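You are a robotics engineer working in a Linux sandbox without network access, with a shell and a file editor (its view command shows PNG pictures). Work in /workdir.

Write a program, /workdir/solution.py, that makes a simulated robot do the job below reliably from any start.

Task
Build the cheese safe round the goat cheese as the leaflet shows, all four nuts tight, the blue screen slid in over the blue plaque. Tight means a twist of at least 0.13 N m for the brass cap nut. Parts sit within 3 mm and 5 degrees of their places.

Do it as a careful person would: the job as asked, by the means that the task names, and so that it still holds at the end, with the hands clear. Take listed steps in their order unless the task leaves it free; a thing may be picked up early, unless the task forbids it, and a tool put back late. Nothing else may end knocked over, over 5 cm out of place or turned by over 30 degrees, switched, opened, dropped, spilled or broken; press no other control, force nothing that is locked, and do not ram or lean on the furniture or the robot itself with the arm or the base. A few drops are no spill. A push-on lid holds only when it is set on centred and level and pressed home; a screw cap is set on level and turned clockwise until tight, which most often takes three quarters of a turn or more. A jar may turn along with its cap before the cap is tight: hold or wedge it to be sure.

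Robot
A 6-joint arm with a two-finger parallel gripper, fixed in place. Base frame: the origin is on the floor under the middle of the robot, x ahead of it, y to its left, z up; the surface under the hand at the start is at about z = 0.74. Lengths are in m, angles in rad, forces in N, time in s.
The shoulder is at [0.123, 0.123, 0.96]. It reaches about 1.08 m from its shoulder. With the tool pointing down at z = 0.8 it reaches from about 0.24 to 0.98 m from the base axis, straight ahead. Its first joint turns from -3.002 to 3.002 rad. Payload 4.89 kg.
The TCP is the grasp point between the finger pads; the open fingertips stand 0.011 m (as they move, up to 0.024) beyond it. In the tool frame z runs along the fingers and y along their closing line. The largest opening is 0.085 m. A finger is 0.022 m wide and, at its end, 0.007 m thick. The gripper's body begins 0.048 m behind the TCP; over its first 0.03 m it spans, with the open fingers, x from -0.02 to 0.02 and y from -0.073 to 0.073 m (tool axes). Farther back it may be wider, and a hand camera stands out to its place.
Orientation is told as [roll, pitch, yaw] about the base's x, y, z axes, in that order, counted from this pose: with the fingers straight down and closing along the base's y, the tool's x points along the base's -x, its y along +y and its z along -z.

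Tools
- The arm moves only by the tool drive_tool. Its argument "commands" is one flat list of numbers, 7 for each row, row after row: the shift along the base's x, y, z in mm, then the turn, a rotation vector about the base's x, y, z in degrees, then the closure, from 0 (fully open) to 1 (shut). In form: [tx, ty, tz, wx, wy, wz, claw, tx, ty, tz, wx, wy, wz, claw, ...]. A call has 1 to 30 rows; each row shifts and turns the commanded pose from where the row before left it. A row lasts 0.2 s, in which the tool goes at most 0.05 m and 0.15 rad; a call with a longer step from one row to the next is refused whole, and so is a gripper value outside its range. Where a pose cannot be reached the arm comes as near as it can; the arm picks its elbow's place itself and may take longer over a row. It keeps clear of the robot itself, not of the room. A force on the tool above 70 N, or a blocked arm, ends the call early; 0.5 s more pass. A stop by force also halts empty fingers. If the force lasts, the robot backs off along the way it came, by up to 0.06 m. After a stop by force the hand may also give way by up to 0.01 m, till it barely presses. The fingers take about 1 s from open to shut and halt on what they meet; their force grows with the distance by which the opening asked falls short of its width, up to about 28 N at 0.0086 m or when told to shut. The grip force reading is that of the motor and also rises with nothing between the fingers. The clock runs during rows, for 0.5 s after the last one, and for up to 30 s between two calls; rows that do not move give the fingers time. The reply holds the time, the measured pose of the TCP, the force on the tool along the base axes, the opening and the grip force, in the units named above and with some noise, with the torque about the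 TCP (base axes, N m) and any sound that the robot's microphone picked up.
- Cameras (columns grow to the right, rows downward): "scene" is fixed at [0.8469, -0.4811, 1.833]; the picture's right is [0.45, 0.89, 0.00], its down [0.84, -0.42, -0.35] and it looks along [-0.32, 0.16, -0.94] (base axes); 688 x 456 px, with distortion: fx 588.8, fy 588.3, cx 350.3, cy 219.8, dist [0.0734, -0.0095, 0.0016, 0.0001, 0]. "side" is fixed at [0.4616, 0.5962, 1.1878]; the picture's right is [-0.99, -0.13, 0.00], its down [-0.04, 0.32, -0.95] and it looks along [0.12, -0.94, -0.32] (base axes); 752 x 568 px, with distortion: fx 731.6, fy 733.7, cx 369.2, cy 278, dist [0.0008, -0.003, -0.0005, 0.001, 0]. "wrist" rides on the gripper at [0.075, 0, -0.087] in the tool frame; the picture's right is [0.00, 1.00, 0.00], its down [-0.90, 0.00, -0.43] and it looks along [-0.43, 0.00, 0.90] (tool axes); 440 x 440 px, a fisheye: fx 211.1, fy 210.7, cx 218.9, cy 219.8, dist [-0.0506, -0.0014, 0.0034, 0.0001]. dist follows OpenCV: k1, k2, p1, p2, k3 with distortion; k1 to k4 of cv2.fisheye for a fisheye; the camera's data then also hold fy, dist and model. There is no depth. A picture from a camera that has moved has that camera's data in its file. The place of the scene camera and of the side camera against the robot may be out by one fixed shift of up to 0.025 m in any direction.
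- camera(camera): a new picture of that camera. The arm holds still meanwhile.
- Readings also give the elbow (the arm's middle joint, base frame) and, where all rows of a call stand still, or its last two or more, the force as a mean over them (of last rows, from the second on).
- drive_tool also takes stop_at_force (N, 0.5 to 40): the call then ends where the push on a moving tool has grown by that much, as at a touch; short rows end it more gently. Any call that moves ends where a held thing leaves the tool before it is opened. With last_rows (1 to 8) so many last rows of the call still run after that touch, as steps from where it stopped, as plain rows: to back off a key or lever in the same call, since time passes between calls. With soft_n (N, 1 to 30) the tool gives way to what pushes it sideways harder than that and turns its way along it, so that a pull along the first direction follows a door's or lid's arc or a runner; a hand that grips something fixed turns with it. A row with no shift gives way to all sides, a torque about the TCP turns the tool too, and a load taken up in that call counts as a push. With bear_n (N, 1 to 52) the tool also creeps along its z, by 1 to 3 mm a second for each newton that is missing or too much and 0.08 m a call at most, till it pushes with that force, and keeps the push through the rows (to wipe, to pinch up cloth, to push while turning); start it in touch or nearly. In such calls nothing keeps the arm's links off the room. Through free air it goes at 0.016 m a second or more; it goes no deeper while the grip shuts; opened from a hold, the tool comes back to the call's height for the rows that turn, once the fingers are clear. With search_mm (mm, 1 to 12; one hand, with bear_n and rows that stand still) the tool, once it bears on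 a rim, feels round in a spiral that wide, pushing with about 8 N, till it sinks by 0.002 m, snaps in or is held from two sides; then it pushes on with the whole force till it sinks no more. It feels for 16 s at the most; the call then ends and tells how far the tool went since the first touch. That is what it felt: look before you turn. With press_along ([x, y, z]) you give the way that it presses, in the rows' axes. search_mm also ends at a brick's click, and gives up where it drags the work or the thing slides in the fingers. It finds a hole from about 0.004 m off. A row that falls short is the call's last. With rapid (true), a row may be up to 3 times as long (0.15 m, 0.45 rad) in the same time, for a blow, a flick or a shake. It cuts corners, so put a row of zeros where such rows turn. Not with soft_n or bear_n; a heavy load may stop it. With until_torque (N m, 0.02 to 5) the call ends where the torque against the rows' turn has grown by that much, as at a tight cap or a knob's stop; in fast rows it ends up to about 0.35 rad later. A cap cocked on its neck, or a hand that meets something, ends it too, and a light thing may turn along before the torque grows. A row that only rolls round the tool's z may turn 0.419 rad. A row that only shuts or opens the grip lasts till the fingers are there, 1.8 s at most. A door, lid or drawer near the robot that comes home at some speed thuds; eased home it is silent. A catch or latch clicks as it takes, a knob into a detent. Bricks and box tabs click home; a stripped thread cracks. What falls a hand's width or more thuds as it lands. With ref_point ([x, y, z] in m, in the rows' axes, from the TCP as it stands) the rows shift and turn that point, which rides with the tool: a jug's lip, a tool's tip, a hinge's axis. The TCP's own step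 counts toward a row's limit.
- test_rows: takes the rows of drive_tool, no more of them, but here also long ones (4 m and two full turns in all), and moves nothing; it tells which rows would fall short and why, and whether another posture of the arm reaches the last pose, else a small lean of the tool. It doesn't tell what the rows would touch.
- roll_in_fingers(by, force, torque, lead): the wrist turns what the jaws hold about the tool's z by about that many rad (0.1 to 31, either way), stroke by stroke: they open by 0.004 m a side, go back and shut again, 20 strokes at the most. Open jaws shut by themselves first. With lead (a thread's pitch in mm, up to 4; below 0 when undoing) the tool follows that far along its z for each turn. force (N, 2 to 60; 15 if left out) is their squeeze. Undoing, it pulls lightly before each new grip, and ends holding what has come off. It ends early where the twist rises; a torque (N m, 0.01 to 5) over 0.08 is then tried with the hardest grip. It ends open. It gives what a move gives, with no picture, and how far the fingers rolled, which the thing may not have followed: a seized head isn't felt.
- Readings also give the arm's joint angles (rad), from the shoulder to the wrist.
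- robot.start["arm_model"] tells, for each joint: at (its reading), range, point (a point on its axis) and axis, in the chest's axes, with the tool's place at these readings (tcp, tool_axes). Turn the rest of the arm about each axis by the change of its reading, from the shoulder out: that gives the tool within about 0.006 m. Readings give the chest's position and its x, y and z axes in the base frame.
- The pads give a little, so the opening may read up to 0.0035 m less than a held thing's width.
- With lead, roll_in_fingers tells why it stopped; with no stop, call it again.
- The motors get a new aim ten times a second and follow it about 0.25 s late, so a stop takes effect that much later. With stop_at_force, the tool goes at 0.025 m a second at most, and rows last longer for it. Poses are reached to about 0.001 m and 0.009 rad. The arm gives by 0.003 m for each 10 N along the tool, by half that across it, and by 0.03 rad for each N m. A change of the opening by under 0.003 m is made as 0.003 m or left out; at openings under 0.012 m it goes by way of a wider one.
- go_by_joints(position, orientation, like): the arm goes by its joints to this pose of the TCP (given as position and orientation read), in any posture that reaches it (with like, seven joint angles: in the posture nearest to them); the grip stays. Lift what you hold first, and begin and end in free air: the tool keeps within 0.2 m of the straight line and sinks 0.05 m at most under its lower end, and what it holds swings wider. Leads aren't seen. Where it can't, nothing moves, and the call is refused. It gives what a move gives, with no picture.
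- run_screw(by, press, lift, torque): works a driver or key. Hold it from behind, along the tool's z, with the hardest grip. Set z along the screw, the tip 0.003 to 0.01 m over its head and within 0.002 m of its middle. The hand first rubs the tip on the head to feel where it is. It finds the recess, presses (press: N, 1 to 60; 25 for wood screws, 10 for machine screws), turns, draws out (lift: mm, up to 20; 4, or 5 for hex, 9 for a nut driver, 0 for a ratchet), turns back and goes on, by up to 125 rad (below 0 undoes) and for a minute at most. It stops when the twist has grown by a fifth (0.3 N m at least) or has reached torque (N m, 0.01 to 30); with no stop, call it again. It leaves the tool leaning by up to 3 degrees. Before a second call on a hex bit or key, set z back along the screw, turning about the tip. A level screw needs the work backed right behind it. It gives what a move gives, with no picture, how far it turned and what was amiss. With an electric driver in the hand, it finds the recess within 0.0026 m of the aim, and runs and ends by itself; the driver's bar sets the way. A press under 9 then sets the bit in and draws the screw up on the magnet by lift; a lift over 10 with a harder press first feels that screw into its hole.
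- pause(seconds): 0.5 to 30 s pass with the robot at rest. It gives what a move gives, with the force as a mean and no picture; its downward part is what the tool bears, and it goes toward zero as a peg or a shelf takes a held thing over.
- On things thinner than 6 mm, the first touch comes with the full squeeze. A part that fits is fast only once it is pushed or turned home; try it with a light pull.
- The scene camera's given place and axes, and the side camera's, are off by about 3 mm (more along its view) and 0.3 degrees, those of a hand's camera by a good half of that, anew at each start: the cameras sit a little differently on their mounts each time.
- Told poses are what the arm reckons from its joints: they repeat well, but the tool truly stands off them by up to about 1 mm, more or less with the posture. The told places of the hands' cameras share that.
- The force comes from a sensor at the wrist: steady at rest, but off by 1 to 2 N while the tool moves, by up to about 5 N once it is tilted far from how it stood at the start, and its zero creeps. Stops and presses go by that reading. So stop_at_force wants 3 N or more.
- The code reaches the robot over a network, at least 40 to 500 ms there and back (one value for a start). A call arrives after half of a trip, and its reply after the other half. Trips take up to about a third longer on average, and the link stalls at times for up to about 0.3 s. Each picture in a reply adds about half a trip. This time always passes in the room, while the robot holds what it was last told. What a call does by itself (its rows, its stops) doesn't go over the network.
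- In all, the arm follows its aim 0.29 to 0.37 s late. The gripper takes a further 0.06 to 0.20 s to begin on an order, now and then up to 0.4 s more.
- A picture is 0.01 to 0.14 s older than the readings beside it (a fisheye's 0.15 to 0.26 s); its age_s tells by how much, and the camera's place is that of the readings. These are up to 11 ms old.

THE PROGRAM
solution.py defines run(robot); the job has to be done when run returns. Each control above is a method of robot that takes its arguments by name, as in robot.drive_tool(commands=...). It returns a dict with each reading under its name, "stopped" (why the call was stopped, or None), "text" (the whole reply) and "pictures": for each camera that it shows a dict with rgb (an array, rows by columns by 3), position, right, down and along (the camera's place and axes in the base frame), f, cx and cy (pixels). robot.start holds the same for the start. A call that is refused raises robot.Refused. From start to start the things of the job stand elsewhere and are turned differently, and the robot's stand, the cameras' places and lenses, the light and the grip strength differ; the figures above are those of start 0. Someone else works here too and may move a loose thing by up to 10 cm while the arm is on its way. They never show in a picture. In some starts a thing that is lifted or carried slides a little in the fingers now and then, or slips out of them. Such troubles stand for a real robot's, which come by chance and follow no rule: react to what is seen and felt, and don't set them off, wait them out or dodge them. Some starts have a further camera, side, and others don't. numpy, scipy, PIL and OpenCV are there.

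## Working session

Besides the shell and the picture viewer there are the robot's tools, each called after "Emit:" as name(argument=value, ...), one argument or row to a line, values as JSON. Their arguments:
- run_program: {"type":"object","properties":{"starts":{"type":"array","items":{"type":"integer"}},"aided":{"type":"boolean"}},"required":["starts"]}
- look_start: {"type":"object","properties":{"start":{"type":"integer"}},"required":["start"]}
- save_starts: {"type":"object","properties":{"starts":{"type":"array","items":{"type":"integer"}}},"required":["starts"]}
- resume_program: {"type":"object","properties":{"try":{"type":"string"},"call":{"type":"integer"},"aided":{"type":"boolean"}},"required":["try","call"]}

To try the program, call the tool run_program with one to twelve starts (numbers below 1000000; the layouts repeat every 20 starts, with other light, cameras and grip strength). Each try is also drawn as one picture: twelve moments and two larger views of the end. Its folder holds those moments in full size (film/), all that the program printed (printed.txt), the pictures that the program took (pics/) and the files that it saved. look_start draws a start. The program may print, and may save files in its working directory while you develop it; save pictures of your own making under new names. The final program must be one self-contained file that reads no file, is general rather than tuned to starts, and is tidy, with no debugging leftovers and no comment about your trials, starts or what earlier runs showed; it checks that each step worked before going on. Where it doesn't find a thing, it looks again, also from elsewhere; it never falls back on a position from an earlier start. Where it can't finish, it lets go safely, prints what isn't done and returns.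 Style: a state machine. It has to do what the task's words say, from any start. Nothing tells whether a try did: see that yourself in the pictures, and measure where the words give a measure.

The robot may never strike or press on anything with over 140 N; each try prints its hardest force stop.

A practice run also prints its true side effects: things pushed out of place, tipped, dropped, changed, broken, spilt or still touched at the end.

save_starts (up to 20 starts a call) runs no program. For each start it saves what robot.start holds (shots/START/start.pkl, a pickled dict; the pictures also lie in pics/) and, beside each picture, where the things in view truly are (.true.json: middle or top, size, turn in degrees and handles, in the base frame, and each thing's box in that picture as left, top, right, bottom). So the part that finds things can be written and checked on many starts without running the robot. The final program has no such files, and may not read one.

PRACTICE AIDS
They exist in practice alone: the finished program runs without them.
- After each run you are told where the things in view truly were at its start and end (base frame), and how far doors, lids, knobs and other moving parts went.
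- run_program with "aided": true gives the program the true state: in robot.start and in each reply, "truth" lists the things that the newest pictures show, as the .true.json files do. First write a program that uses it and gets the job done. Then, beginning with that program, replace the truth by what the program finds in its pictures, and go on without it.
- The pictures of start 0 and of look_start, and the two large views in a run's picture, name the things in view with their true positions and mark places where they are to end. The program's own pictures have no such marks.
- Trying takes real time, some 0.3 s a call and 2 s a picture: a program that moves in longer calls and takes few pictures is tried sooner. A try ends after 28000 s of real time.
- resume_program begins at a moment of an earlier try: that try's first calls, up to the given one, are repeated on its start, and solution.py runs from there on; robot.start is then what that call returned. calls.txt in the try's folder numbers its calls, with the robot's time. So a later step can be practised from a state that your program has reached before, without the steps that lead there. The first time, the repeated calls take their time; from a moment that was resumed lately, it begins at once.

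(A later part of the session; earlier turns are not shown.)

```bash
cd /workdir && cat src/20_parts.py src/40_detect.py
```

```text
# ---------------------------------------------------------------- the kit (mm, each part from the middle of its underside)

TABLE = 0.74
PITCH = 80
CORNERS = ((-1, -1), (1, -1), (1, 1), (-1, 1))
RACK_SLOTS = (-57, -19, 19, 57)

BOARD = box((-104, 104), (-104, 104), (0, 18))
RODS = [box((i * PITCH - 2.5, i * PITCH + 2.5), (j * PITCH - 2.5, j * PITCH + 2.5), (18, 154)) for i, j in CORNERS]
BASE = Shape([BOARD], 'wood', rectangle(0, 0, 50.1, 50.1, 19, 'straw'))
BASE_TOP = Shape([BOARD], 'wood', BASE.marks, outline_from=17)
BASE_WITH_RODS = Shape([BOARD] + RODS)

POST_TOP = ((-15, -15), (15, -15), (15, -4), (10.5, -4), (10.5, 4), (15, 4),
            (15, 15), (4, 15), (4, 10.5), (-4, 10.5), (-4, 15), (-15, 15))
POST_BODY = [box((-15, 15), (-15, 15), (0, 124))]
POST_OUTLINE = Shape(POST_BODY, 'wood')
POST_BLANK = Shape(POST_BODY, 'wood', circle(0, 0, 3.4, 124, 'dark') + rectangle(0, 0, 15, 15, 124, 'any'))
POST = Shape(POST_BODY, 'wood', circle(0, 0, 3.4, 124, 'dark') * 2 + polygon(POST_TOP, 124, 'any'))

PANE = box((-68.5, 68.5), (-3, 3), (0, 119))
TAB = box((-24, 24), (-3, 3), (119, 158))
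FLY_SCREEN = Shape([PANE], None, rectangle(0, 0, 68.5, 3, 119, 'wood'))
BLUE_SCREEN = Shape([PANE, TAB], None, rectangle(0, 0, 68.5, 3, 119, 'blue') + rectangle(0, 0, 14, 3, 158, 'blue')[::2])
STILE = Shape([box((54.5, 68.5), (-3, 3), (0, 119))], 'any')
RACK = Shape([box((-80, 80), (-75, 75), (0, 32))], 'dark')

HANDLE = Solid([(i * x * MM, j * 9 * MM, z * MM) for i, j in CORNERS for x, z in ((38, 8), (33, 31), (28, 35))])
ROOF_SLOT = rectangle(0, -PITCH, 69.5, 4, 8, 'dark')
ROOF = Shape([box((-102, 102), (-102, 102), (0, 8)), HANDLE], 'wood', ROOF_SLOT)
ROOF_TOP = Shape(ROOF.solids, None, rectangle(0, 0, 102, 102, 8, 'any') + ROOF_SLOT)

NUT = Shape([turned((9.2, 0), (9.2, 18), (5, 20.4), (1, 21))], 'brass')
CHEESE = Shape([turned((24.7, 0), (27.2, 4), (27.2, 29), (24.7, 33))], 'any')
CHEESE_ON_STRAW = Shape([turned((25.2, 0), (27.7, 4), (27.7, 29), (25.2, 33))], 'blue')
LEAFLET = Shape([prism(212, ((-96, 0), (-96, 3), (92, 266), (97, 0)))])
LEAFLET_FACE = Shape([prism(210, ((-96, 3), (92, 266), (96, 262)))], 'pale')


# ---------------------------------------------------------------- the hand (tool frame)

MOUNT = pose((0.0751, 0, -0.0872)) @ pose(turn=(0, -0.445, 0)) @ pose(turn=(0, 0, QUARTER))
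WIDEST = 0.085


def fingertip(opening):
    """How far the fingertips stand beyond the TCP at this opening."""
    return -0.033 + np.sqrt(0.057 ** 2 - (opening / 2 - 0.006) ** 2)


def gripper_shape(opening):
    return gripper_of(round(opening / MM))


@functools.cache
def gripper_of(millimetres):
    half, tip = millimetres / 2, fingertip(millimetres * MM) / MM

    def plate(side, half_x, outline):
        return prism(half_x, [(side * y, z) for y, z in outline])

    solids = [box((-20, 20), (-40, 40), (-100, -46))]
    for side in (-1, 1):
        solids += [
            plate(side, 11, [(half, tip), (half + 7, tip), (half + 13, tip - 7), (half + 13, tip - 42), (half, tip - 42)]),
            plate(side, 19.5, [(half + 1, tip - 38), (half + 13, tip - 38), (19, -70), (6, -70)]),
            plate(side, 14, [(half + 13, tip - 42), (half + 28, tip - 43), (61 + half / 3.5, -62 - half / 3),
                             (61 + half / 3.5, -95), (30, -95)])]
    return Shape(solids)


WRIST = Shape([turned((39, -98), (45, -240), corners=10), box((-55, -30), (-17, 17), (-125, -80)), box((38, 97), (-14, 14), (-125, -81))])


# ---------------------------------------------------------------- finding things

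def surface(views, kind, points):
    """How much these points look like a kind of surface, from -1 to 1, and 0 where no view shows them."""
    total, weight = 0.0, 0.01
    for view in views:
        pixels = view.project(points)
        steepness = np.clip(unit(view.eye - points)[..., 2], 0, 1)
        trust = sample(view.clear, pixels) * view.framed(pixels) * steepness ** 4
        total = total + trust * (2 * sample(view.map_of(kind), pixels) - 1)
        weight = weight + trust
    return (total / weight).astype(np.float32)


def plan_grid(centre, half, step, z):
    offsets = np.arange(-round(half / step), round(half / step) + 1) * step
    xs, ys = np.meshgrid(centre[0] + offsets, centre[1] + offsets, indexing='ij')
    return np.dstack([xs, ys, np.full_like(xs, z)])


def peaks(scores, least, spacing):
    """The indices of the local maxima above a level, best first."""
    found = np.argwhere((scores == ndimage.maximum_filter(scores, 2 * spacing + 1)) & (scores > least))
    kept = []
    for index in sorted(map(tuple, found), key=lambda index: -scores[index]):
        if all(np.hypot(index[0] - i, index[1] - j) > spacing for i, j in kept):
            kept.append(index)
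    return kept


def spots(xs, ys):
    return np.array(list(itertools.product(xs, ys)), float)


def ring(radius, count=12):
    return np.array([radius * heading(angle)[:2] for angle in np.arange(count) * 2 * np.pi / count])


def frame(half, count=4):
    side = spots(np.linspace(-half, half, count + 1)[:-1], [-half])
    return np.vstack([side @ level(0, 0, 0, k * QUARTER)[:2, :2].T for k in range(4)])


def search(views, probes, centre, half, floor, step, yaws=(0.0,), least=0.5):
    """Slides and turns a pattern over the table. Returns (score, pose) pairs, best first.

    A probe is (kind of surface, height in mm, spots in mm, weight); a negative weight asks for anything else.
    """
    margin = int(max(np.linalg.norm(probe[2], axis=1).max() for probe in probes) * MM / step) + 2
    size = 2 * round(half / step) + 1
    maps = [surface(views, kind, plan_grid(centre, (size // 2 + margin) * step, step, floor + z * MM))
            for kind, z, _, _ in probes]
    best, best_yaw = np.full((size, size), -9.0, np.float32), np.zeros((size, size))
    for yaw in yaws:
        scores = np.zeros((size, size), np.float32)
        for values, (_, _, places, weight) in zip(maps, probes):
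            cells = np.round(places @ level(0, 0, 0, yaw)[:2, :2].T * MM / step).astype(int) + margin
            scores += sum(values[i:i + size, j:j + size] for i, j in cells) * np.float32(weight / len(cells))
        best_yaw[scores > best] = yaw
        best = np.maximum(best, scores)
    best = cv2.GaussianBlur(best, (0, 0), 0.7) / sum(abs(probe[3]) for probe in probes)
    grid = plan_grid(centre, size // 2 * step, step, floor)
    return [(best[index], level(*grid[index], best_yaw[index])) for index in peaks(best, least, int(0.014 / step) + 1)]


def turns(degrees, period=360):
    return np.arange(0, period, degrees) * DEG


def nearest_view(views, where):
    """The view that looks most steeply down on a place that it shows."""
    point = where[:3, 3] + UP * 0.02
    return max(views, key=lambda view: unit(view.eye - point)[2] + view.sees(point[None])[0])


def find_base(views, centre, half, floor):
    """The base's pose, to within a quarter turn, in a list that is empty if it is not seen."""
    probes = [('straw', 19, frame(43), 2), ('straw', 19, frame(58), -1), ('oak', 18, frame(60), 1),
              ('oak', 18, frame(97, 6), 1), ('oak', 8, frame(116, 6), -0.5)]
    for _, where in search(views, probes, centre, half, floor, 5 * MM, turns(5, 90), 0.25)[:1]:
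        where, share = fit(nearest_view(views, where), BASE, where, reaches=(7, 5, 3, 2))
        if share > 0.5:
            return [where]
    return []


def find_roof(views, centre, half, floor):
    probes = [('pine', 8, frame(96, 6), 2), ('pine', 8, frame(58), 1), ('pine', 8, frame(110, 6), -1)]
    for _, where in search(views, probes, centre, half, floor, 5 * MM, turns(4, 90), 0.25)[:1]:
        view = nearest_view(views, where)
        where, _ = fit(view, Shape(ROOF.solids[:1], 'wood'), where, reaches=(8, 5, 3, 2))
        slot = np.array([(x, -PITCH, 8) for x in range(-60, 61, 10)]) * MM
        sides = [where @ level(0, 0, 0, k * QUARTER) for k in range(4)]
        marks = [surface(views, 'pine', carry(side, slot)).mean() for side in sides]
        where, share = fit(view, ROOF, sides[np.argmin(marks)], reaches=(3, 2))
        if share > 0.5 and np.sort(marks)[1] - min(marks) > 0.4:
            return [where]
    return []


def rack_slot(rack, slot):
    return rack @ level(0, RACK_SLOTS[slot] * MM, 5 * MM)


def find_rack(views, centre, half, floor, filled):
    """The rack's pose; filled tells which slots hold a screen, the last one being the blue screen's."""
    rails = range(-60, 61, 15)
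    probes = [('dark', 32, np.vstack([frame(70), frame(40)]), 2), ('dark', 16, frame(92), -1)]
    if any(filled[:3]):
        probes.append(('pine', 124, spots(rails, [y for y, full in zip(RACK_SLOTS[:3], filled) if full]), 1.5))
    if filled[3]:
        probes += [('blue', 121, spots(rails, RACK_SLOTS[3:]), 1), ('blue', 155, spots((-15, 0, 15), RACK_SLOTS[3:]), 0.5)]
    for _, where in search(views, probes, centre, half, floor, 5 * MM, turns(6), 0.1)[:1]:
        yaws = yaw_of(where) + np.arange(-8, 9) * DEG
        for _, where in search(views, probes, where[:3, 3], 0.014, floor, 2 * MM, yaws, 0.3)[:1]:
            return where
    return None


def find_leaflet(views, centre, half, floor):
    probes = []
    for up, drawn, blank, weight in ((45, (-118, -101, -84, 80, 103, 126), (-180, -155, -45, 25, 45, 160, 185), 2),
                                     (125, (-155, -52, 52), (-103, 103, 135, 165), 1),
                                     (205, (-155, -52, 25, 52, 80, 155), (-108,), 0.5)):
        y, z = -94 + up * np.cos(55 * DEG), up * np.sin(55 * DEG)
        probes += [('print', z, spots(drawn, (y - 7, y + 7)), weight), ('table', z, spots(blank, (y - 7, y + 7)), weight)]
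    yaws = bearing(centre) - QUARTER + np.arange(-48, 49, 4) * DEG
    for _, spot in search(views, probes, centre, half, floor, 8 * MM, yaws, 0.55)[:1]:
        rough, values = spot @ level(0, 8 * MM, 0), np.zeros(3)

        def moved(trial):
            return rough @ level(trial[0], trial[1], 0, trial[2])

        for reaches in ((9, 7, 5, 3), (3, 2, 1.5)):
            values, share = adjust([Edges(view, LEAFLET_FACE, moved(values)) for view in views],
                                   lambda trial: [inverse(view.camera) @ moved(trial) for view in views], (0.02, 0.02, 0.1), reaches, values)
        return moved(values) if share > 0.4 else spot
    return None


def distinct(poses, spacing):
    """The poses without those that lie close to an earlier one."""
    kept = []
    for where in poses:
        if all(apart(where, other) > spacing for other in kept):
            kept.append(where)
    return kept


def find_nuts(views, centre, half, floor):
    probes = [('brass', 12, np.vstack([ring(3, 6), [(0, 0)]]), 2), ('brass', 12, ring(20), -1)]
    found = [(unit(view.eye - where[:3, 3])[2], where) for view in views
             for _, where in search([view], probes, centre, half, floor, 2.5 * MM, least=0.3)[:10]
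             if view.sees(carry(where, [NUT.middle]))[0]]
    return distinct([where for _, where in sorted(found, key=lambda pair: -pair[0])], 0.017)


def bright_disc(view, centre, half, floor, ground):
    """The best match, as (score, pose), of a pale disc like the cheese's top that is brighter than all round it."""
    step = 2.5 * MM
    grid = plan_grid(centre, half + 0.045, step, floor + 32 * MM)
    pixels = view.project(grid)
    light, around = (sample(view.map_of(kind), pixels) for kind in ('light', ground))
    pale = sample(np.maximum(view.map_of('table'), view.map_of('rind')), pixels)

    def at(values, spot):
        return np.roll(values, tuple(-np.round(spot * MM / step).astype(int)), (0, 1))

    rim = np.mean([np.clip((at(light, 20 * spot) - at(light, 31 * spot)) / 0.05, -1, 1) for spot in ring(1, 16)], axis=0)
    colour = np.mean([at(pale, 15 * spot) + at(np.maximum(pale, around), 45 * spot) for spot in ring(1, 16)], axis=0) / 2
    steep = sample(view.clear, pixels) * view.framed(pixels) * (unit(view.eye - grid)[..., 2] > 0.8)
    scores = cv2.GaussianBlur(rim * colour ** 2 * steep, (0, 0), 0.8)[18:-18, 18:-18]
    return scores.max(), level(*grid[18:-18, 18:-18].reshape(-1, 3)[scores.argmax(), :2], floor)


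def find_cheese(views, centre, half, floor):
    """The cheese is told by its shape, or, where the hand shades it, by its colour."""
    ground = 'base' if floor > TABLE + 0.01 else 'table'
    score, where = max((bright_disc(view, centre, half, floor, ground) for view in views), key=lambda pair: pair[0])
    if score > 0.8:
        return [where]
    probes = [('rind', 32, np.vstack([ring(10, 6), ring(20)]), 2), (ground, 10, ring(40, 16), 1)]
    return [where for _, where in search(views, probes, centre, half, floor, 3 * MM, least=0.45)[:1]]


def find_bores(view, centre, half, floor):
    """Dark dots in oak at the height of a standing post's top."""
    step = 1.25 * MM
    grid = plan_grid(centre, half, step, floor + 124 * MM)
    pixels = view.project(grid)
    light, oak = sample(view.map_of('light'), pixels), sample(view.map_of('oak'), pixels)
    radius = np.hypot(*np.mgrid[-8:9, -8:9]) * step
    core, rim = (zone.astype(np.float32) / zone.sum() for zone in (radius < 2.1 * MM, (radius > 6 * MM) & (radius < 9.5 * MM)))
    darkest_rim = cv2.erode(light, (rim > 0).astype(np.uint8))
    scores = (1 - cv2.filter2D(light, -1, core) / np.maximum(darkest_rim, 0.05)) * cv2.filter2D(oak, -1, rim) ** 2
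    scores *= sample(view.clear, pixels) * view.framed(pixels) * (unit(view.eye - grid)[..., 2] > 0.55)
    return [level(*grid[index][:2], floor) for index in peaks(scores, 0.1, 12)[:16]]


def groove_mark(view, side):
    """How clearly a post shows a groove on its +x side: as a stripe down that face, or else as a notch in its top."""
    def contrast(groove, beside):
        groove, beside = (np.log(view.colours(carry(side, np.multiply(points, MM))) + 0.05) for points in (groove, beside))
        return np.linalg.norm(groove - beside.mean(axis=0), axis=1).mean()

    heights = [z for z in range(60, 115, 6) if view.sees(carry(side, np.array([(15, -9, z), (15, 9, z)]) * MM)).all()]
    if len(heights) > 2 and unit(carry(inverse(side), view.eye) - (15 * MM, 0, 90 * MM))[0] > 0.15:
        return np.mean([contrast([(15, y, z) for y in (-2.5, 0, 2.5)], [(15, -9, z), (15, 9, z)]) for z in heights])
    return contrast([(x, y, 124) for x in (12, 13.5) for y in (-2, 0, 2)], [(12.5, -8.5, 124), (12.5, 8.5, 124), (8, 0, 124)])


def fit_post(view, where):
    """A standing post's pose from its bore's place, with its grooves facing its x and y, and the share of edges met."""
    top = Shape(POST_BODY, None, rectangle(0, 0, 15, 15, 124, 'any'))
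    where = max((where @ level(0, 0, 0, yaw) for yaw in turns(6, 90)), key=lambda option: evidence(view, top, option))
    where, _ = fit(view, POST_BLANK, where, reaches=(3, 2))
    sides = [where @ level(0, 0, 0, k * QUARTER) for k in range(4)]
    marks = np.array([groove_mark(view, side) for side in sides])
    return fit(view, POST, sides[np.argmax(marks + np.roll(marks, -1))], reaches=(2,))


def find_posts(views, centre, half, floor):
    """The poses of the standing posts."""
    body = np.array([(x, y, z) for z in (122, 100, 75, 50, 25) for x, y in ring(7, 4)]) * MM
    found = []
    for where in [bore for view in views for bore in find_bores(view, centre, half, floor)]:
        points = carry(where, body)
        showing = {view: points[seen] for view in views for seen in [view.sees(points)] if seen[:8].all()}
        if not showing or any(apart(where, other) < 0.02 for other in found):
            continue
        if min(sample(view.map_of('wood'), view.project(seen)).mean() for view, seen in showing.items()) > 0.7:
            where, share = fit_post(nearest_view(showing, where), where)
            if share > 0.55:
                found.append(where)
    return found


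def lying(shape):
    """The pose, from the spot under its middle, of an upright shape that has fallen along x."""
    return pose((-shape.middle[2], 0, shape.points[:, 0].max()), (0, QUARTER, 0))


def find_lying_posts(views, centre, half, floor):
    lengths = range(-50, 51, 20)
    probes = [('oak', 22, spots(lengths, (-7, 7)), 2), ('oak', 15, spots(lengths, (-32, 32)), -1), ('oak', 15, spots((-80, 80), (-7, 7)), -0.5)]
    found = []
    for _, spot in search(views, probes, centre, half, floor, 4 * MM, turns(6, 180), 0.5)[:8]:
        view = nearest_view(views, spot)
        where, share = fit(view, POST_OUTLINE, spot @ lying(POST), reaches=(7, 5, 3, 2))
        if share > 0.6 and view.sees(carry(where, POST.wire)).mean() > 0.7:
            found.append(where)
    return distinct(found, 0.03)


def plaque_mark(view, side):
    """How much cooler in colour the middle of the base's -y side is than its ends, or None if that is hidden."""
    warmths = []
    for xs in (range(-28, 29, 4), [*range(-72, -47, 4), *range(48, 73, 4)]):
        face = carry(side, np.array([(x, -104.5, z) for x in xs for z in (8, 11)]) * MM)
        seen = view.sees(face)
        if seen.mean() < 0.3:
            return None
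        colours = view.colours(face[seen]) + 0.02
        warmths.append(np.log(colours[:, 0] / colours[:, 2]).mean())
    return warmths[1] - warmths[0]
```

```bash
cd /workdir && cat src/30_vision.py
```

```text
# ---------------------------------------------------------------- pictures

CLIPPED = 249
CONTRASTS = {
    'dark': (-0.33, -0.33, -0.33),
    'pale': (0.33, 0.33, 0.33),
    'wood': (1.0, 0.0, -1.0),
    'straw': (-0.5, 1.0, -0.5),
    'brass': (0.6, 0.4, -1.0),
    'blue': (-1.0, 0.0, 1.0),
    'any': (0.0, 0.0, 0.0),
}


def within(values, low, high, soft):
    return np.clip(0.5 + np.minimum(values - low, high - values) / soft, 0, 1)


# Surfaces by brightness (the table's is 1) and the logarithms of red over green and green over blue.
SURFACES = {
    'light': lambda light, a, b: light,
    'table': lambda light, a, b: within(a, -0.05, 0.045, 0.03) * within(b, -0.06, 0.04, 0.03) * within(light, 0.45, 9, 0.1),
    'straw': lambda light, a, b: within(a, 0.03, 0.17, 0.04) * within(b, 0.31, 0.56, 0.06) * within(light, 0.5, 9, 0.1),
    'wood': lambda light, a, b: within(a, 0.09, 0.5, 0.05) * within(b - a, -0.06, 0.26, 0.08) * within(b, 0.14, 9, 0.06),
    'oak': lambda light, a, b: within(a, 0.185, 0.5, 0.05) * within(b - a, -0.03, 0.26, 0.08) * within(light, 0.25, 9, 0.1),
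    'base': lambda *colour: np.maximum(SURFACES['oak'](*colour), SURFACES['straw'](*colour)),
    'pine': lambda light, a, b: within(a, 0.09, 0.21, 0.04) * within(b - a, 0.01, 0.2, 0.06) * within(light, 0.55, 9, 0.15),
    'brass': lambda light, a, b: within(a, 0.05, 0.4, 0.05) * within(b - a, 0.4, 9, 0.16) * within(light, 0.25, 9, 0.1),
    'blue': lambda light, a, b: within(a + b, -9, -0.22, 0.15) * within(light, 0.08, 9, 0.04),
    'dark': lambda light, a, b: within(light, -9, 0.45, 0.15),
    'rind': lambda light, a, b: within(a, -0.01, 0.07, 0.03) * within(b, 0.035, 0.16, 0.03) * within(light, 0.6, 9, 0.1),
    'print': lambda light, a, b: np.maximum(within(a + b, 0.12, 9, 0.08), within(light, -9, 0.5, 0.1)),
}


def camera_of(picture):
    axes = np.array([picture['right'], picture['down'], picture['along']], float).T
    return pose(picture['position'], Rotation.from_matrix(axes).as_rotvec())


class View:
    """A picture of the hand camera, with the tool's pose and the fingers' opening."""

    def __init__(self, picture, tool, opening, mount=MOUNT, white=None):
        self.lens = np.array([picture['f'], picture.get('fy', picture['f'])])
        self.middle = np.array([picture['cx'], picture['cy']])
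        self.dist = picture['dist']
        self.tool, self.camera, self.maps = tool, tool @ mount, {}
        self.hand, self.things = [(gripper_shape(opening), tool)], []
        raw = np.asarray(picture['rgb'], np.float32)
        self.white, brightness = table_white(raw, white)
        self.rgb = raw / (self.white * brightness).astype(np.float32)
        self.clipped = raw > CLIPPED
        self.size = np.array(raw.shape[1::-1])

    @property
    def eye(self):
        return self.camera[:3, 3]

    def pixels(self, local):
        """The pixels of points given in the camera's frame."""
        k = self.dist
        radius = np.hypot(local[..., 0], local[..., 1]) + 1e-12
        angle = np.arctan2(radius, local[..., 2])
        square = np.minimum(angle, 1.6) ** 2
        gain = angle / radius * (1 + square * (k[0] + square * (k[1] + square * (k[2] + square * k[3]))))
        return local[..., :2] * gain[..., None] * self.lens + self.middle

    def project(self, points):
        return self.pixels(carry(inverse(self.camera), points))

    def framed(self, pixels):
        return np.linalg.norm(pixels - (self.size - 1) / 2, axis=-1) < self.size[0] / 2 - 4

    def behind(self, things):
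        """The same view, minding that these (shape, pose) pairs hide what lies behind them."""
        view = copy.copy(self)
        view.things = self.things + list(things)
        return view

    def sees(self, points):
        """Which points lie in the picture and are not hidden."""
        flat = np.reshape(points, (-1, 3))
        seen = self.framed(self.project(flat))
        for shape, where in self.hand + self.things:
            back = inverse(where)
            eye, local = carry(back, self.eye), carry(back, flat[seen])
            hidden = np.zeros(len(local), bool)
            for solid in shape.solids:
                hidden |= solid.hides(eye, local, 1.5 * MM)
            seen[np.flatnonzero(seen)[hidden]] = False
        return seen.reshape(np.shape(points)[:-1])

    def colours(self, points):
        return sample(self.rgb, self.project(points))

    def clear(self):
        """The pixels that show the room, not the hand or what it holds."""
        grid = np.dstack(np.meshgrid(np.arange(self.size[0]), np.arange(self.size[1])))
        mask = self.framed(grid).astype(np.uint8)
        shares = np.linspace(0, 1, 7)[:, None, None]
        for shape, where in self.hand:
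            for solid in shape.solids:
                points = solid.ends[:, 0] * shares + solid.ends[:, 1] * (1 - shares)
                pixels = self.project(carry(where, points.reshape(-1, 3)))
                cv2.fillConvexPoly(mask, cv2.convexHull(pixels.astype(np.int32)), 0)
        return cv2.erode(mask, np.ones((7, 7), np.uint8)).astype(np.float32)

    def creases(self):
        """For four directions, how near each pixel is to an edge across that direction; 0 on the hand."""
        smooth = cv2.GaussianBlur(np.log(self.rgb + 0.08), (0, 0), 0.8)
        down, right = np.gradient(smooth, axis=(0, 1))
        slopes = [np.linalg.norm(right * np.cos(angle) + down * np.sin(angle), axis=2) for angle in np.arange(4) * np.pi / 4]
        return [cv2.GaussianBlur((np.tanh(slope / 0.1) - 0.35).astype(np.float32) * self.clear, (0, 0), 1.0) for slope in slopes]

    def map_of(self, kind):
        """For each pixel, how much it looks like this kind of surface, from 0 to 1. Overexposed colours are guessed."""
        if kind not in self.maps:
            red, green, blue = np.moveaxis(cv2.GaussianBlur(self.rgb, (0, 0), 0.7) + 0.02, 2, 0)
            a, b = np.log(red / green), np.log(green / blue)
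            b = np.where(self.clipped[..., 1], np.maximum(1.25 * b, 0), b)
            a = np.where(self.clipped[..., 0], np.maximum(a, np.minimum(b / 2, 0.125)), a)
            self.maps[kind] = SURFACES[kind]((red + green + blue) / 3, a, b)
        return self.maps[kind]


def sample(image, pixels, how=cv2.INTER_LINEAR):
    flat = np.reshape(pixels, (-1, 2)).astype(np.float32)
    count = len(flat)
    grid = np.pad(flat, ((0, 1024 - count % 1024), (0, 0))).reshape(-1, 1024, 2)
    values = cv2.remap(image, grid[..., 0], grid[..., 1], how, borderMode=cv2.BORDER_REPLICATE)
    return values.reshape((-1,) + image.shape[2:])[:count].reshape(np.shape(pixels)[:-1] + image.shape[2:])


def table_white(raw, white=None):
    """The colour cast and the brightness of the pale table top in a picture."""
    pixels = cv2.blur(raw, (5, 5))[::3, ::3].reshape(-1, 3) + 1.0
    shade = pixels / (1.0 if white is None else white)
    pale = (shade.max(axis=1) - shade.min(axis=1) < 0.2 * shade.max(axis=1)) & (shade.mean(axis=1) > 70)
    if pale.sum() < 50:
        return (np.ones(3) if white is None else white), 170.0
    pixels, lights = pixels[pale], pixels[pale].mean(axis=1)
    brightness = np.percentile(lights, 75)
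    if white is None:
        table = pixels[lights > 0.82 * brightness]
        table = table[table.max(axis=1) <= max(CLIPPED, np.percentile(table.max(axis=1), 5))]
        white = np.median(table / table.mean(axis=1, keepdims=True), axis=0)
    return white, brightness


# ---------------------------------------------------------------- fitting shapes to edges

class Edges:
    """Points along the edges of a shape that a view should show, in the shape's frame."""

    def __init__(self, view, shape, where, spacing=2.5, hidden_too=False):
        self.view = view
        eye = carry(inverse(where), view.eye)
        lines = [(a, b, contrast, np.cross(UP, b - a), False) for a, b, contrast in shape.marks if eye[2] > a[2]]
        for solid in shape.solids if shape.contrast else ():
            middle = solid.points.mean(axis=0)
            for a, b in solid.outline(eye):
                across = np.cross(b - a, a - eye)
                if min(a[2], b[2]) > shape.outline_from:
                    lines.append((a, b, shape.contrast, across * np.sign(across @ (middle - a)), True))
        rows = []
        for a, b, contrast, inward, is_outline in lines:
            length = np.linalg.norm(np.diff(view.project(carry(where, [a, b])), axis=0))
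            count = int(np.clip(length / spacing + 0.5, 1, 60))
            trim = min(0.4, 1.5 / max(length, 1e-6)) if count > 2 else 0.0
            for share in trim + (1 - 2 * trim) * (np.arange(count) + 0.5) / count:
                rows.append([*(a + share * (b - a)), *unit(b - a), *unit(inward), *CONTRASTS[contrast], is_outline])
        rows = np.array(rows).reshape(-1, 13)
        points, inward, is_outline = rows[:, :3], rows[:, 6:9], rows[:, 12:] > 0
        keep = view.sees(carry(where, points)) | hidden_too
        outside = points - inward * 0.3 * MM
        probe = np.where(is_outline, eye + 3 * (outside - eye), points + UP * 0.3 * MM)
        for solid in shape.solids:
            keep &= ~solid.hides(eye, probe)
        rows = rows[keep]
        self.points, self.along, self.inward, self.contrast = rows[:, :3], rows[:, 3:6], rows[:, 6:9], rows[:, 9:12]

    def lay(self, local):
        """The points' pixels and inward normals, with the shape at this pose in the camera's frame."""
        stack = np.array([self.points, self.points + self.along * 1e-4, self.points + self.inward * 1e-4])
        pixels, ahead, within = self.view.pixels(carry(local, stack))
        normals = unit((ahead - pixels)[:, ::-1] * (-1, 1))
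        return pixels, normals * np.sign(np.sum(normals * (within - pixels), axis=1, keepdims=True))

    def steps(self, pixels, normals, offsets):
        """How strongly the picture steps the expected way at these offsets along the normals."""
        sideways = np.array([-1.0, 0.0, 1.0])[:, None, None, None] * (normals[:, ::-1] * (-1, 1))[:, None]
        places = pixels[:, None] + offsets[:, None] * normals[:, None] + sideways
        half = 0.75 * normals[:, None]
        change = (sample(self.view.rgb, places + half, cv2.INTER_CUBIC)
                  - sample(self.view.rgb, places - half, cv2.INTER_CUBIC)).mean(axis=0)
        signed = np.einsum('noc,nc->no', change, self.contrast)
        return np.where(self.contrast.any(axis=1)[:, None], signed, np.linalg.norm(change, axis=2) * 0.6)

    def match(self, local, reach):
        """The nearest strong edge to each point: its pixel, the normal and a weight."""
        pixels, normals = self.lay(local)
        offsets = np.arange(-reach - 0.5, reach + 0.75, 0.5)
        steps = self.steps(pixels, normals, offsets)
        inner = steps[:, 1:-1]
        peaks = (inner >= steps[:, :-2]) & (inner > steps[:, 2:])
        ranking = np.where(peaks, inner, 0) * np.exp(-0.5 * (offsets[1:-1] / reach) ** 2)
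        best, rows = ranking.argmax(axis=1) + 1, np.arange(len(pixels))
        before, top, after = steps[rows, best - 1], steps[rows, best], steps[rows, best + 1]
        fine = np.clip(0.5 * (before - after) / np.minimum(before - 2 * top + after, -1e-6), -0.5, 0.5)
        weights = np.clip((top - 0.015) / 0.05, 0, 1) * (ranking.max(axis=1) > 0)
        return pixels + (offsets[best] + 0.5 * fine)[:, None] * normals, normals, weights

    def score(self, local):
        """The mean evidence for the edges with the shape at this pose."""
        pixels, normals = self.lay(local)
        steps = self.steps(pixels, normals, np.array([-1.0, 0.0, 1.0])).max(axis=1)
        return np.mean(np.clip(steps / 0.12, -0.3, 1))


def adjust(edge_sets, locals_of, spreads, reaches=(5, 3, 2, 1.5), start=None):
    """Fits parameters to edges.

    locals_of(values) gives each set's pose in its camera's frame; the values are drawn to zero as
    far as their spreads allow. Returns the values and the share of edge points that were met.
    """
    spreads = np.asarray(spreads, float)
    values = np.zeros(len(spreads)) if start is None else np.array(start, float)
    if sum(len(edges.points) for edges in edge_sets) < 6:
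        return values, 0.0
    for reach in reaches:
        matches = [edges.match(local, reach) if len(edges.points) else None
                   for edges, local in zip(edge_sets, locals_of(values))]
        weights = np.concatenate([match[2] for match in matches if match])

        def misses(trial):
            return np.concatenate([np.sum((edges.view.pixels(carry(local, edges.points)) - match[0]) * match[1], axis=1)
                                   for edges, local, match in zip(edge_sets, locals_of(trial), matches) if match])

        errors = misses(values)
        slopes = np.array([(misses(values + step) - errors) / 1e-5 for step in np.eye(len(values)) * 1e-5]).T
        change = np.zeros(len(values))
        for scale in (0.6 * reach, 0.4 * reach, 0.3 * reach, 0.3 * reach):
            trust = weights / (1 + ((errors + slopes @ change) / scale) ** 2) ** 2
            change = -np.linalg.solve(slopes.T @ (slopes * trust[:, None]) + np.diag(spreads ** -2),
                                      slopes.T @ (errors * trust) + values * spreads ** -2)
        values = values + change
    return values, np.mean((weights > 0.2) & (np.abs(misses(values)) < 1.0))


def resting(where, turn=0.3):
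    """The spreads, in its own axes, of a thing that may slide and turn on a level top."""
    up = np.abs(where[2, :3])
    return np.concatenate([20 * MM * (1 - up), turn * up]) + 1e-6


def fit(view, shape, where, spreads=None, reaches=(5, 3, 2)):
    """Refines a pose by shifts along and turns about its own axes. Returns it with the share of edges met."""
    spreads, values = resting(where) if spreads is None else spreads, np.zeros(6)

    def moved(trial):
        return where @ pose(trial[:3], trial[3:])

    for stage in (reaches, (1.5, 1.5)):
        values, share = adjust([Edges(view, shape, moved(values))], lambda trial: [inverse(view.camera) @ moved(trial)],
                               spreads, stage, values)
    return moved(values), share


def evidence(view, shape, where):
    """How strongly a view shows the edges of a shape at this pose."""
    edges = Edges(view, shape, where)
    return edges.score(inverse(view.camera) @ where) if len(edges.points) > 5 else -1.0


def misfit(view, shape, where):
    """By how many pixels the edges of a shape at this pose miss those of a view, up to 1.5."""
    edges, local = Edges(view, shape, where, spacing=1.0), inverse(view.camera) @ where
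    if len(edges.points) < 6:
        return 1.5
    matched, normals, weights = edges.match(local, 2)
    misses = np.abs(np.sum((matched - edges.lay(local)[0]) * normals, axis=1))
    return np.sqrt(np.mean(np.where(weights > 0.2, np.minimum(misses, 1.5), 1.5) ** 2))


def calibrate(views, base):
    """The hand camera's pose on the tool and the base's pose, from views of it with the hand turned different ways."""
    def poses_of(values):
        return MOUNT @ pose(values[:3], values[3:6]), base @ level(*values[6:])

    spreads = [2 * MM] * 3 + [0.003] * 3 + [0.02, 0.02, 1.5 * MM, 0.2]
    values = np.zeros(len(spreads))
    for reaches in ((6, 4, 3), (2, 1.5, 1.5)):
        mount, where = poses_of(values)
        for view in views:
            view.camera = view.tool @ mount
        values, share = adjust([Edges(view, BASE, where) for view in views],
                               lambda trial: [inverse(view.tool @ poses_of(trial)[0]) @ poses_of(trial)[1] for view in views],
                               spreads, reaches, values)
    return *poses_of(values), share


STILL = (0.3 * MM, 0.2 * MM, 0.5 * MM, 0.002, 0.002, 0.002)
SINKING = (0.2 * MM, 0.2 * MM, 2 * MM, 0.002, 0.002, 0.002)
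LOOSE = (3 * MM, 0.3 * MM, 5 * MM, 0.02, 0.05, 0.005)


def fit_held(view, shape, held, slack):
    """A held thing's pose in the tool's frame, given where it was last and how far it can slide.

    A straight slide is believed readily, any other change only where the picture speaks clearly for it.
    """
    still, score = settle_held(view, shape, held, STILL)
    sunk, sunk_score = scan_held(view, shape, held, slack)
    moved, moved_score = search_held(view, shape, held, slack)
    if moved_score > max(score, sunk_score) + 0.1:
        return moved
    return sunk if sunk_score > max(0.7, score - 0.03) else still


def slid(held, values):
    return pose(values[:3], values[3:]) @ held


def settle_held(view, shape, held, spreads):
    """Refines a held thing's pose in the tool's frame. Returns it with the evidence for its edges."""
    local = inverse(view.camera) @ view.tool
    edges = Edges(view, shape, view.tool @ held)
    if len(edges.points) < 6:
        return held, 0.0
    values, _ = adjust([edges], lambda trial: [local @ slid(held, trial)], spreads, (2.5, 1.5, 1.5))
    return slid(held, values), edges.score(local @ slid(held, values))


def scan_held(view, shape, held, slack):
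    """How far a held thing has slid straight up or down. Returns its pose in the tool's frame with the evidence for its edges."""
    local = inverse(view.camera) @ view.tool
    edges = Edges(view, shape, view.tool @ held, hidden_too=True)
    options = [shifted(held, -view.tool[2, :3] * slide) for slide in np.arange(-16 * MM, slack, MM)]
    return settle_held(view, shape, max(options, key=lambda option: edges.score(local @ option)), SINKING)


def search_held(view, shape, held, slack):
    """Where a held thing has slid and turned to. Returns its pose in the tool's frame with the evidence for its edges."""
    local = inverse(view.camera) @ view.tool
    edges = Edges(view, shape, view.tool @ held, spacing=4, hidden_too=True)
    normals = edges.lay(local @ held)[1]
    directions = np.round(np.arctan2(normals[:, 1], normals[:, 0]) / (np.pi / 4)).astype(int) % 4
    points = carry(held, edges.points)

    def scores(trials):
        moved = np.einsum('tij,pj->tpi', Rotation.from_rotvec(trials[:, 3:]).as_matrix(), points) + trials[:, None, :3]
        pixels = view.pixels(carry(local, moved))
        return sum(sample(view.creases[k], pixels[:, directions == k]).sum(axis=1) for k in np.unique(directions))

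    random = np.random.default_rng(0)
    spreads = np.array([5 * MM, 0.2 * MM, 0, 0.02, 0.08, 0.003])
    trials = random.normal(size=(5000, 6)) * spreads
    trials[:, :3] -= random.uniform(-8 * MM, slack, (len(trials), 1)) * view.tool[2, :3]
    spreads[2] = 6 * MM
    for shrink in (0.25, 0.12, 0.06):
        best = trials[np.argsort(-scores(trials))[:60]]
        trials = np.vstack([best, np.repeat(best, 25, axis=0) + random.normal(size=(1500, 6)) * spreads * shrink])
    best = trials[np.argsort(-scores(trials))[[0, 5, 20]]]
    return max((settle_held(view, shape, slid(held, values), LOOSE) for values in best), key=lambda pair: pair[1])
```

```bash
cd /workdir && cat src/10_geometry.py dev.py s1.py t5.py ds.py ed.py
```

```text
import copy
import enum
import functools
import itertools

import cv2
import numpy as np
from scipy import ndimage
from scipy.spatial import ConvexHull
from scipy.spatial.transform import Rotation

MM = 0.001
DEG = np.pi / 180
QUARTER = np.pi / 2
UP = np.array([0.0, 0.0, 1.0])


# ---------------------------------------------------------------- rigid poses (4 x 4)

def pose(place=(0, 0, 0), turn=(0, 0, 0)):
    """The pose with this origin and this rotation vector."""
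    matrix = np.eye(4)
    matrix[:3, :3] = cv2.Rodrigues(np.array(turn, float))[0]
    matrix[:3, 3] = place
    return matrix


def level(x, y, z, yaw=0.0):
    return pose((x, y, z), (0, 0, yaw))


def inverse(matrix):
    result = np.eye(4)
    result[:3, :3] = matrix[:3, :3].T
    result[:3, 3] = -matrix[:3, :3].T @ matrix[:3, 3]
    return result


def carry(matrix, points):
    return np.asarray(points, float) @ matrix[:3, :3].T + matrix[:3, 3]


def shifted(matrix, by):
    return pose(by) @ matrix


def turn_of(matrix):
    return Rotation.from_matrix(matrix[:3, :3]).as_rotvec()


def yaw_of(matrix):
    """The heading of a pose's y axis less a quarter turn; holds for the tool pointing down too."""
    return np.arctan2(-matrix[0, 1], matrix[1, 1])


def tilt_of(matrix):
    return np.arccos(np.clip(matrix[2, 2], -1, 1))


def is_upright(matrix):
    return tilt_of(matrix) < 30 * DEG


def wrap(angle, period=2 * np.pi):
    return (angle + period / 2) % period - period / 2


def bearing(place):
    return np.arctan2(place[1], place[0])


def heading(angle):
    return np.array([np.cos(angle), np.sin(angle), 0.0])


def unit(vectors):
    return vectors / (np.linalg.norm(vectors, axis=-1, keepdims=True) + 1e-12)


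def apart(a, b):
    """The distance of two poses in plan view."""
    return np.linalg.norm(a[:2, 3] - b[:2, 3])


DOWN = pose(turn=(0, np.pi, 0))


def tool_down(place, yaw):
    return level(*place, yaw) @ DOWN


# ---------------------------------------------------------------- shapes

class Solid:
    """A convex body: its bounding planes and its edges."""

    def __init__(self, points):
        self.points = np.asarray(points, float)
        hull = ConvexHull(self.points)
        self.planes, face = np.unique(np.round(hull.equations, 7) + 0.0, axis=0, return_inverse=True)
        face = face.ravel()
        ends, sides = [], []
        for i, j in itertools.product(range(len(face)), range(3)):
            other = hull.neighbors[i, j]
            if other > i and face[i] != face[other]:
                ends.append(self.points[np.delete(hull.simplices[i], j)])
                sides.append((face[i], face[other]))
        self.ends, self.sides = np.array(ends), np.array(sides)

    def outline(self, eye):
        """The edges that bound the body as seen from the eye."""
        front = self.planes[:, :3] @ eye + self.planes[:, 3] > 0
        return self.ends[front[self.sides[:, 0]] != front[self.sides[:, 1]]]

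    def hides(self, eye, points, grow=0.0):
        """Which of the lines from the eye to these points pass through the body."""
        start = self.planes[:, :3] @ eye + self.planes[:, 3] - grow
        slope = (points - eye) @ self.planes[:, :3].T
        cut = -start / np.where(np.abs(slope) < 1e-12, 1e-12, slope)
        enter = np.where(slope < 0, cut, 0).max(axis=1)
        leave = np.where(slope >= 0, cut, 1).min(axis=1)
        return enter < np.minimum(leave, 1)

    def distance(self, points):
        """A lower bound of the points' distances from the body, negative inside."""
        return (points @ self.planes[:, :3].T + self.planes[:, 3]).max(axis=1)


def box(xs, ys, zs):
    """A box between these limits, in mm."""
    return Solid(np.array(list(itertools.product(xs, ys, zs))) * MM)


def prism(half, outline):
    """A body of (y, z) corners that reaches this far to either side along x, in mm."""
    return Solid(np.array([(x, y, z) for x in (-half, half) for y, z in outline]) * MM)


def turned(*rings, corners=16):
    """A body of revolution from (radius, height) pairs, in mm."""
    angles = np.arange(corners) * 2 * np.pi / corners
    return Solid(np.array([(r * np.cos(a), r * np.sin(a), z) for r, z in rings for a in angles]) * MM)


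def polygon(corners, z, contrast):
    """Edges round a level patch whose corners run anticlockwise, in mm."""
    points = np.array([(x, y, z) for x, y in corners]) * MM
    return [(a, b, contrast) for a, b in zip(points, np.roll(points, -1, axis=0))]


def rectangle(x, y, half_x, half_y, z, contrast):
    signs = ((-1, -1), (1, -1), (1, 1), (-1, 1))
    return polygon([(x + i * half_x, y + j * half_y) for i, j in signs], z, contrast)


def circle(x, y, radius, z, contrast):
    angles = np.arange(12) * np.pi / 6
    return polygon(zip(x + 1.03 * radius * np.cos(angles), y + 1.03 * radius * np.sin(angles)), z, contrast)


class Shape:
    """Convex bodies, the contrast of their outline from some height (mm) up, and further edges on their top faces."""

    def __init__(self, solids, contrast=None, marks=(), outline_from=-1):
        self.solids, self.contrast, self.marks, self.outline_from = solids, contrast, list(marks), outline_from * MM
        self.points = np.vstack([solid.points for solid in solids])
        self.middle = (self.points.min(axis=0) + self.points.max(axis=0)) / 2
        self.radius = np.linalg.norm(self.points - self.middle, axis=1).max()

    def wire(self):
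        """Points along all edges."""
        return np.vstack([np.linspace(a, b, int(np.linalg.norm(b - a) / (7 * MM)) + 2) for solid in self.solids for a, b in solid.ends])


def distances(points, things):
    """Lower bounds of the points' distances from the nearest of these (shape, pose) pairs."""
    return np.min([solid.distance(carry(inverse(where), points)) for shape, where in things for solid in shape.solids], axis=0)


def gap(thing, others, enough=0.03):
    """The least distance from a (shape, pose) to any of the others, as far as it is under enough."""
    least = enough
    for other in others:
        if np.linalg.norm(carry(thing[1], thing[0].middle) - carry(other[1], other[0].middle)) < thing[0].radius + other[0].radius + least:
            for (shape, where), (against, there) in ((thing, other), (other, thing)):
                points = carry(inverse(there) @ where, shape.wire)
                points = points[np.linalg.norm(points - against.middle, axis=1) < against.radius + enough]
                if len(points):
                    least = min(least, *(solid.distance(points).min() for solid in against.solids))
    return least
import pickle,cv2,numpy as np,time
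from core import *
from vw import load,sheet
def overlay(view,items,scale=3,crop=None):
    im=np.clip(view.rgb*190,0,255).astype(np.uint8)
    im=cv2.resize(im,None,fx=scale,fy=scale,interpolation=cv2.INTER_CUBIC)
    allp=[]
    for shape,where in items:
        e=Edges(view,shape,where)
        if not len(e.points): continue
        px,n=e.lay(inverse(view.camera)@where); allp.append(px)
        for p in px: cv2.circle(im,tuple(np.round((p+0.5)*scale-0.5).astype(int).tolist()),1,(0,255,0),-1)
    if crop and allp:
        p=np.vstack(allp); lo=np.maximum((p.min(0)-crop)*scale,0).astype(int); hi=((p.max(0)+crop)*scale).astype(int)
        im=im[lo[1]:hi[1],lo[0]:hi[0]]
    return im
def things(S):
    seen=[]
    for p in S.values():
        for x in p['read'].get('truth',[]):
            if not any(x['name']==y['name'] and np.linalg.norm(np.subtract(x['centre'],y['centre']))<0.003 for y in seen): seen.append(x)
    return seen
def tp(x,z=None): return level(x['centre'][0],x['centre'][1],x['foot_top_z'][0] if z is None else z,x['yaw']*DEG)
def shots(run):
    import __main__
    return {p['name']:p for p in pickle.load(open(f'runs/{run}/shots.pkl','rb'))}
def view_of(p): return View(p,p['tool'] if 'tool' in p else camera_of(p)@inverse(MOUNT),p['width'],p.get('mount',MOUNT),p.get('white'))
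def six(m): return '(%.1f %.1f %.1f | %.1f %.1f %.1f)'%(*(m[:3,3]*1000),*(turn_of(m)*1000))
np.set_printoptions(suppress=True,linewidth=200,precision=2)
from dev import *
import sys
S=pickle.load(open(sys.argv[1]+'/shots.pkl','rb'))
if len(sys.argv)==2: print(' '.join(p['name']+':'+p['tag'].replace(' ','_')[-14:] for p in S)); sys.exit()
S={p['name']:p for p in S}
ims=[]
for a in sys.argv[3:]:
    n,*c=a.split(':'); im=S[n]['rgb']
    if c: x0,y0,x1,y1=map(int,c[0].split(',')); im=im[y0:y1,x0:x1]
    ims.append(im)
cols=int(sys.argv[2]); sheet(ims,'v/a.png',cols,1320//cols)
from dev import *
import core
class R: 
    start={'orientation':[0,0,0],'position':[0.6,0,1]}
def load_job(run,call):
    d=pickle.loads(pickle.load(open(f'runs/{run}/states.pkl','rb'))[call]); s=Job(R)
    state,part,loose,fitted,s.arm.aim,s.arm.closure=d.pop('_'); s.camera.__dict__.update(d.pop('cam')); s.__dict__.update(d)
    if s.ground is not None: s.ground=Solid(s.ground)
    s.part=None if part is None else ORDER[part]; s.loose=dict(zip(ORDER,loose)); s.fitted=dict(zip(ORDER,fitted)); return s
if __name__=='__main__':
  st=pickle.load(open('runs/025_start17/states.pkl','rb')); print([k for k in st if 430<k<445])
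  for c in (438,441):
    j=load_job('025_start17',c); t=j.arm.aim; d=distances(links_of(t),j.obstacles()); print(c,six(t),np.degrees(lean_of(t)),(d*1000).round(0),(links_of(t)[6]*1000).round(0),(links_of(t)[-1]*1000).round(0))
from dev import *
import glob,os
def runs():
    return [r[5:] for r in sorted(glob.glob('runs/0[2-9]*_start*')) if os.path.exists(r+'/shots.pkl') and r[5:8] not in('021','024','025')]
def truth0(S,name):
    out=[]
    for p in S.values():
        if p['tag'].startswith(('FIND','CALIB','SURVEY:')) and p['tag'].endswith(':'):
            for x in p['read'].get('truth',[]):
                if x['name']==name and all(np.linalg.norm(np.subtract(x['centre'],y['centre']))>0.005 for y in out): out.append(x)
    return out
def bright(S,level_):
    """views with the gain raised so that the table is at level_"""
    ps=list(S.values()); tb=np.median([table_white(p['rgb'].astype(np.float32))[1] for p in ps if p['tag']=='SURVEY:'])
    g=1 if level_ is None or tb>240 else level_/tb
    def pic(p): q=dict(p); q['rgb']=np.clip(p['rgb']*g,0,255); return q
    white=table_white(pic(ps[0])['rgb'].astype(np.float32))[0]
    def view(p): return View(pic(p),p['tool'] if 'tool' in p else camera_of(p)@inverse(MOUNT),p['width'],p.get('mount',MOUNT),white)
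    return view,white
def sub(p,*pairs):
    s=open(p).read()
    for a,b in pairs:
        assert s.count(a)==1,(p,a,s.count(a))
        s=s.replace(a,b)
    open(p,'w').write(s)
def cut(p,a,b,new):
    s=open(p).read(); i=s.index(a); j=s.index(b,i); open(p,'w').write(s[:i]+new+s[j:])
```

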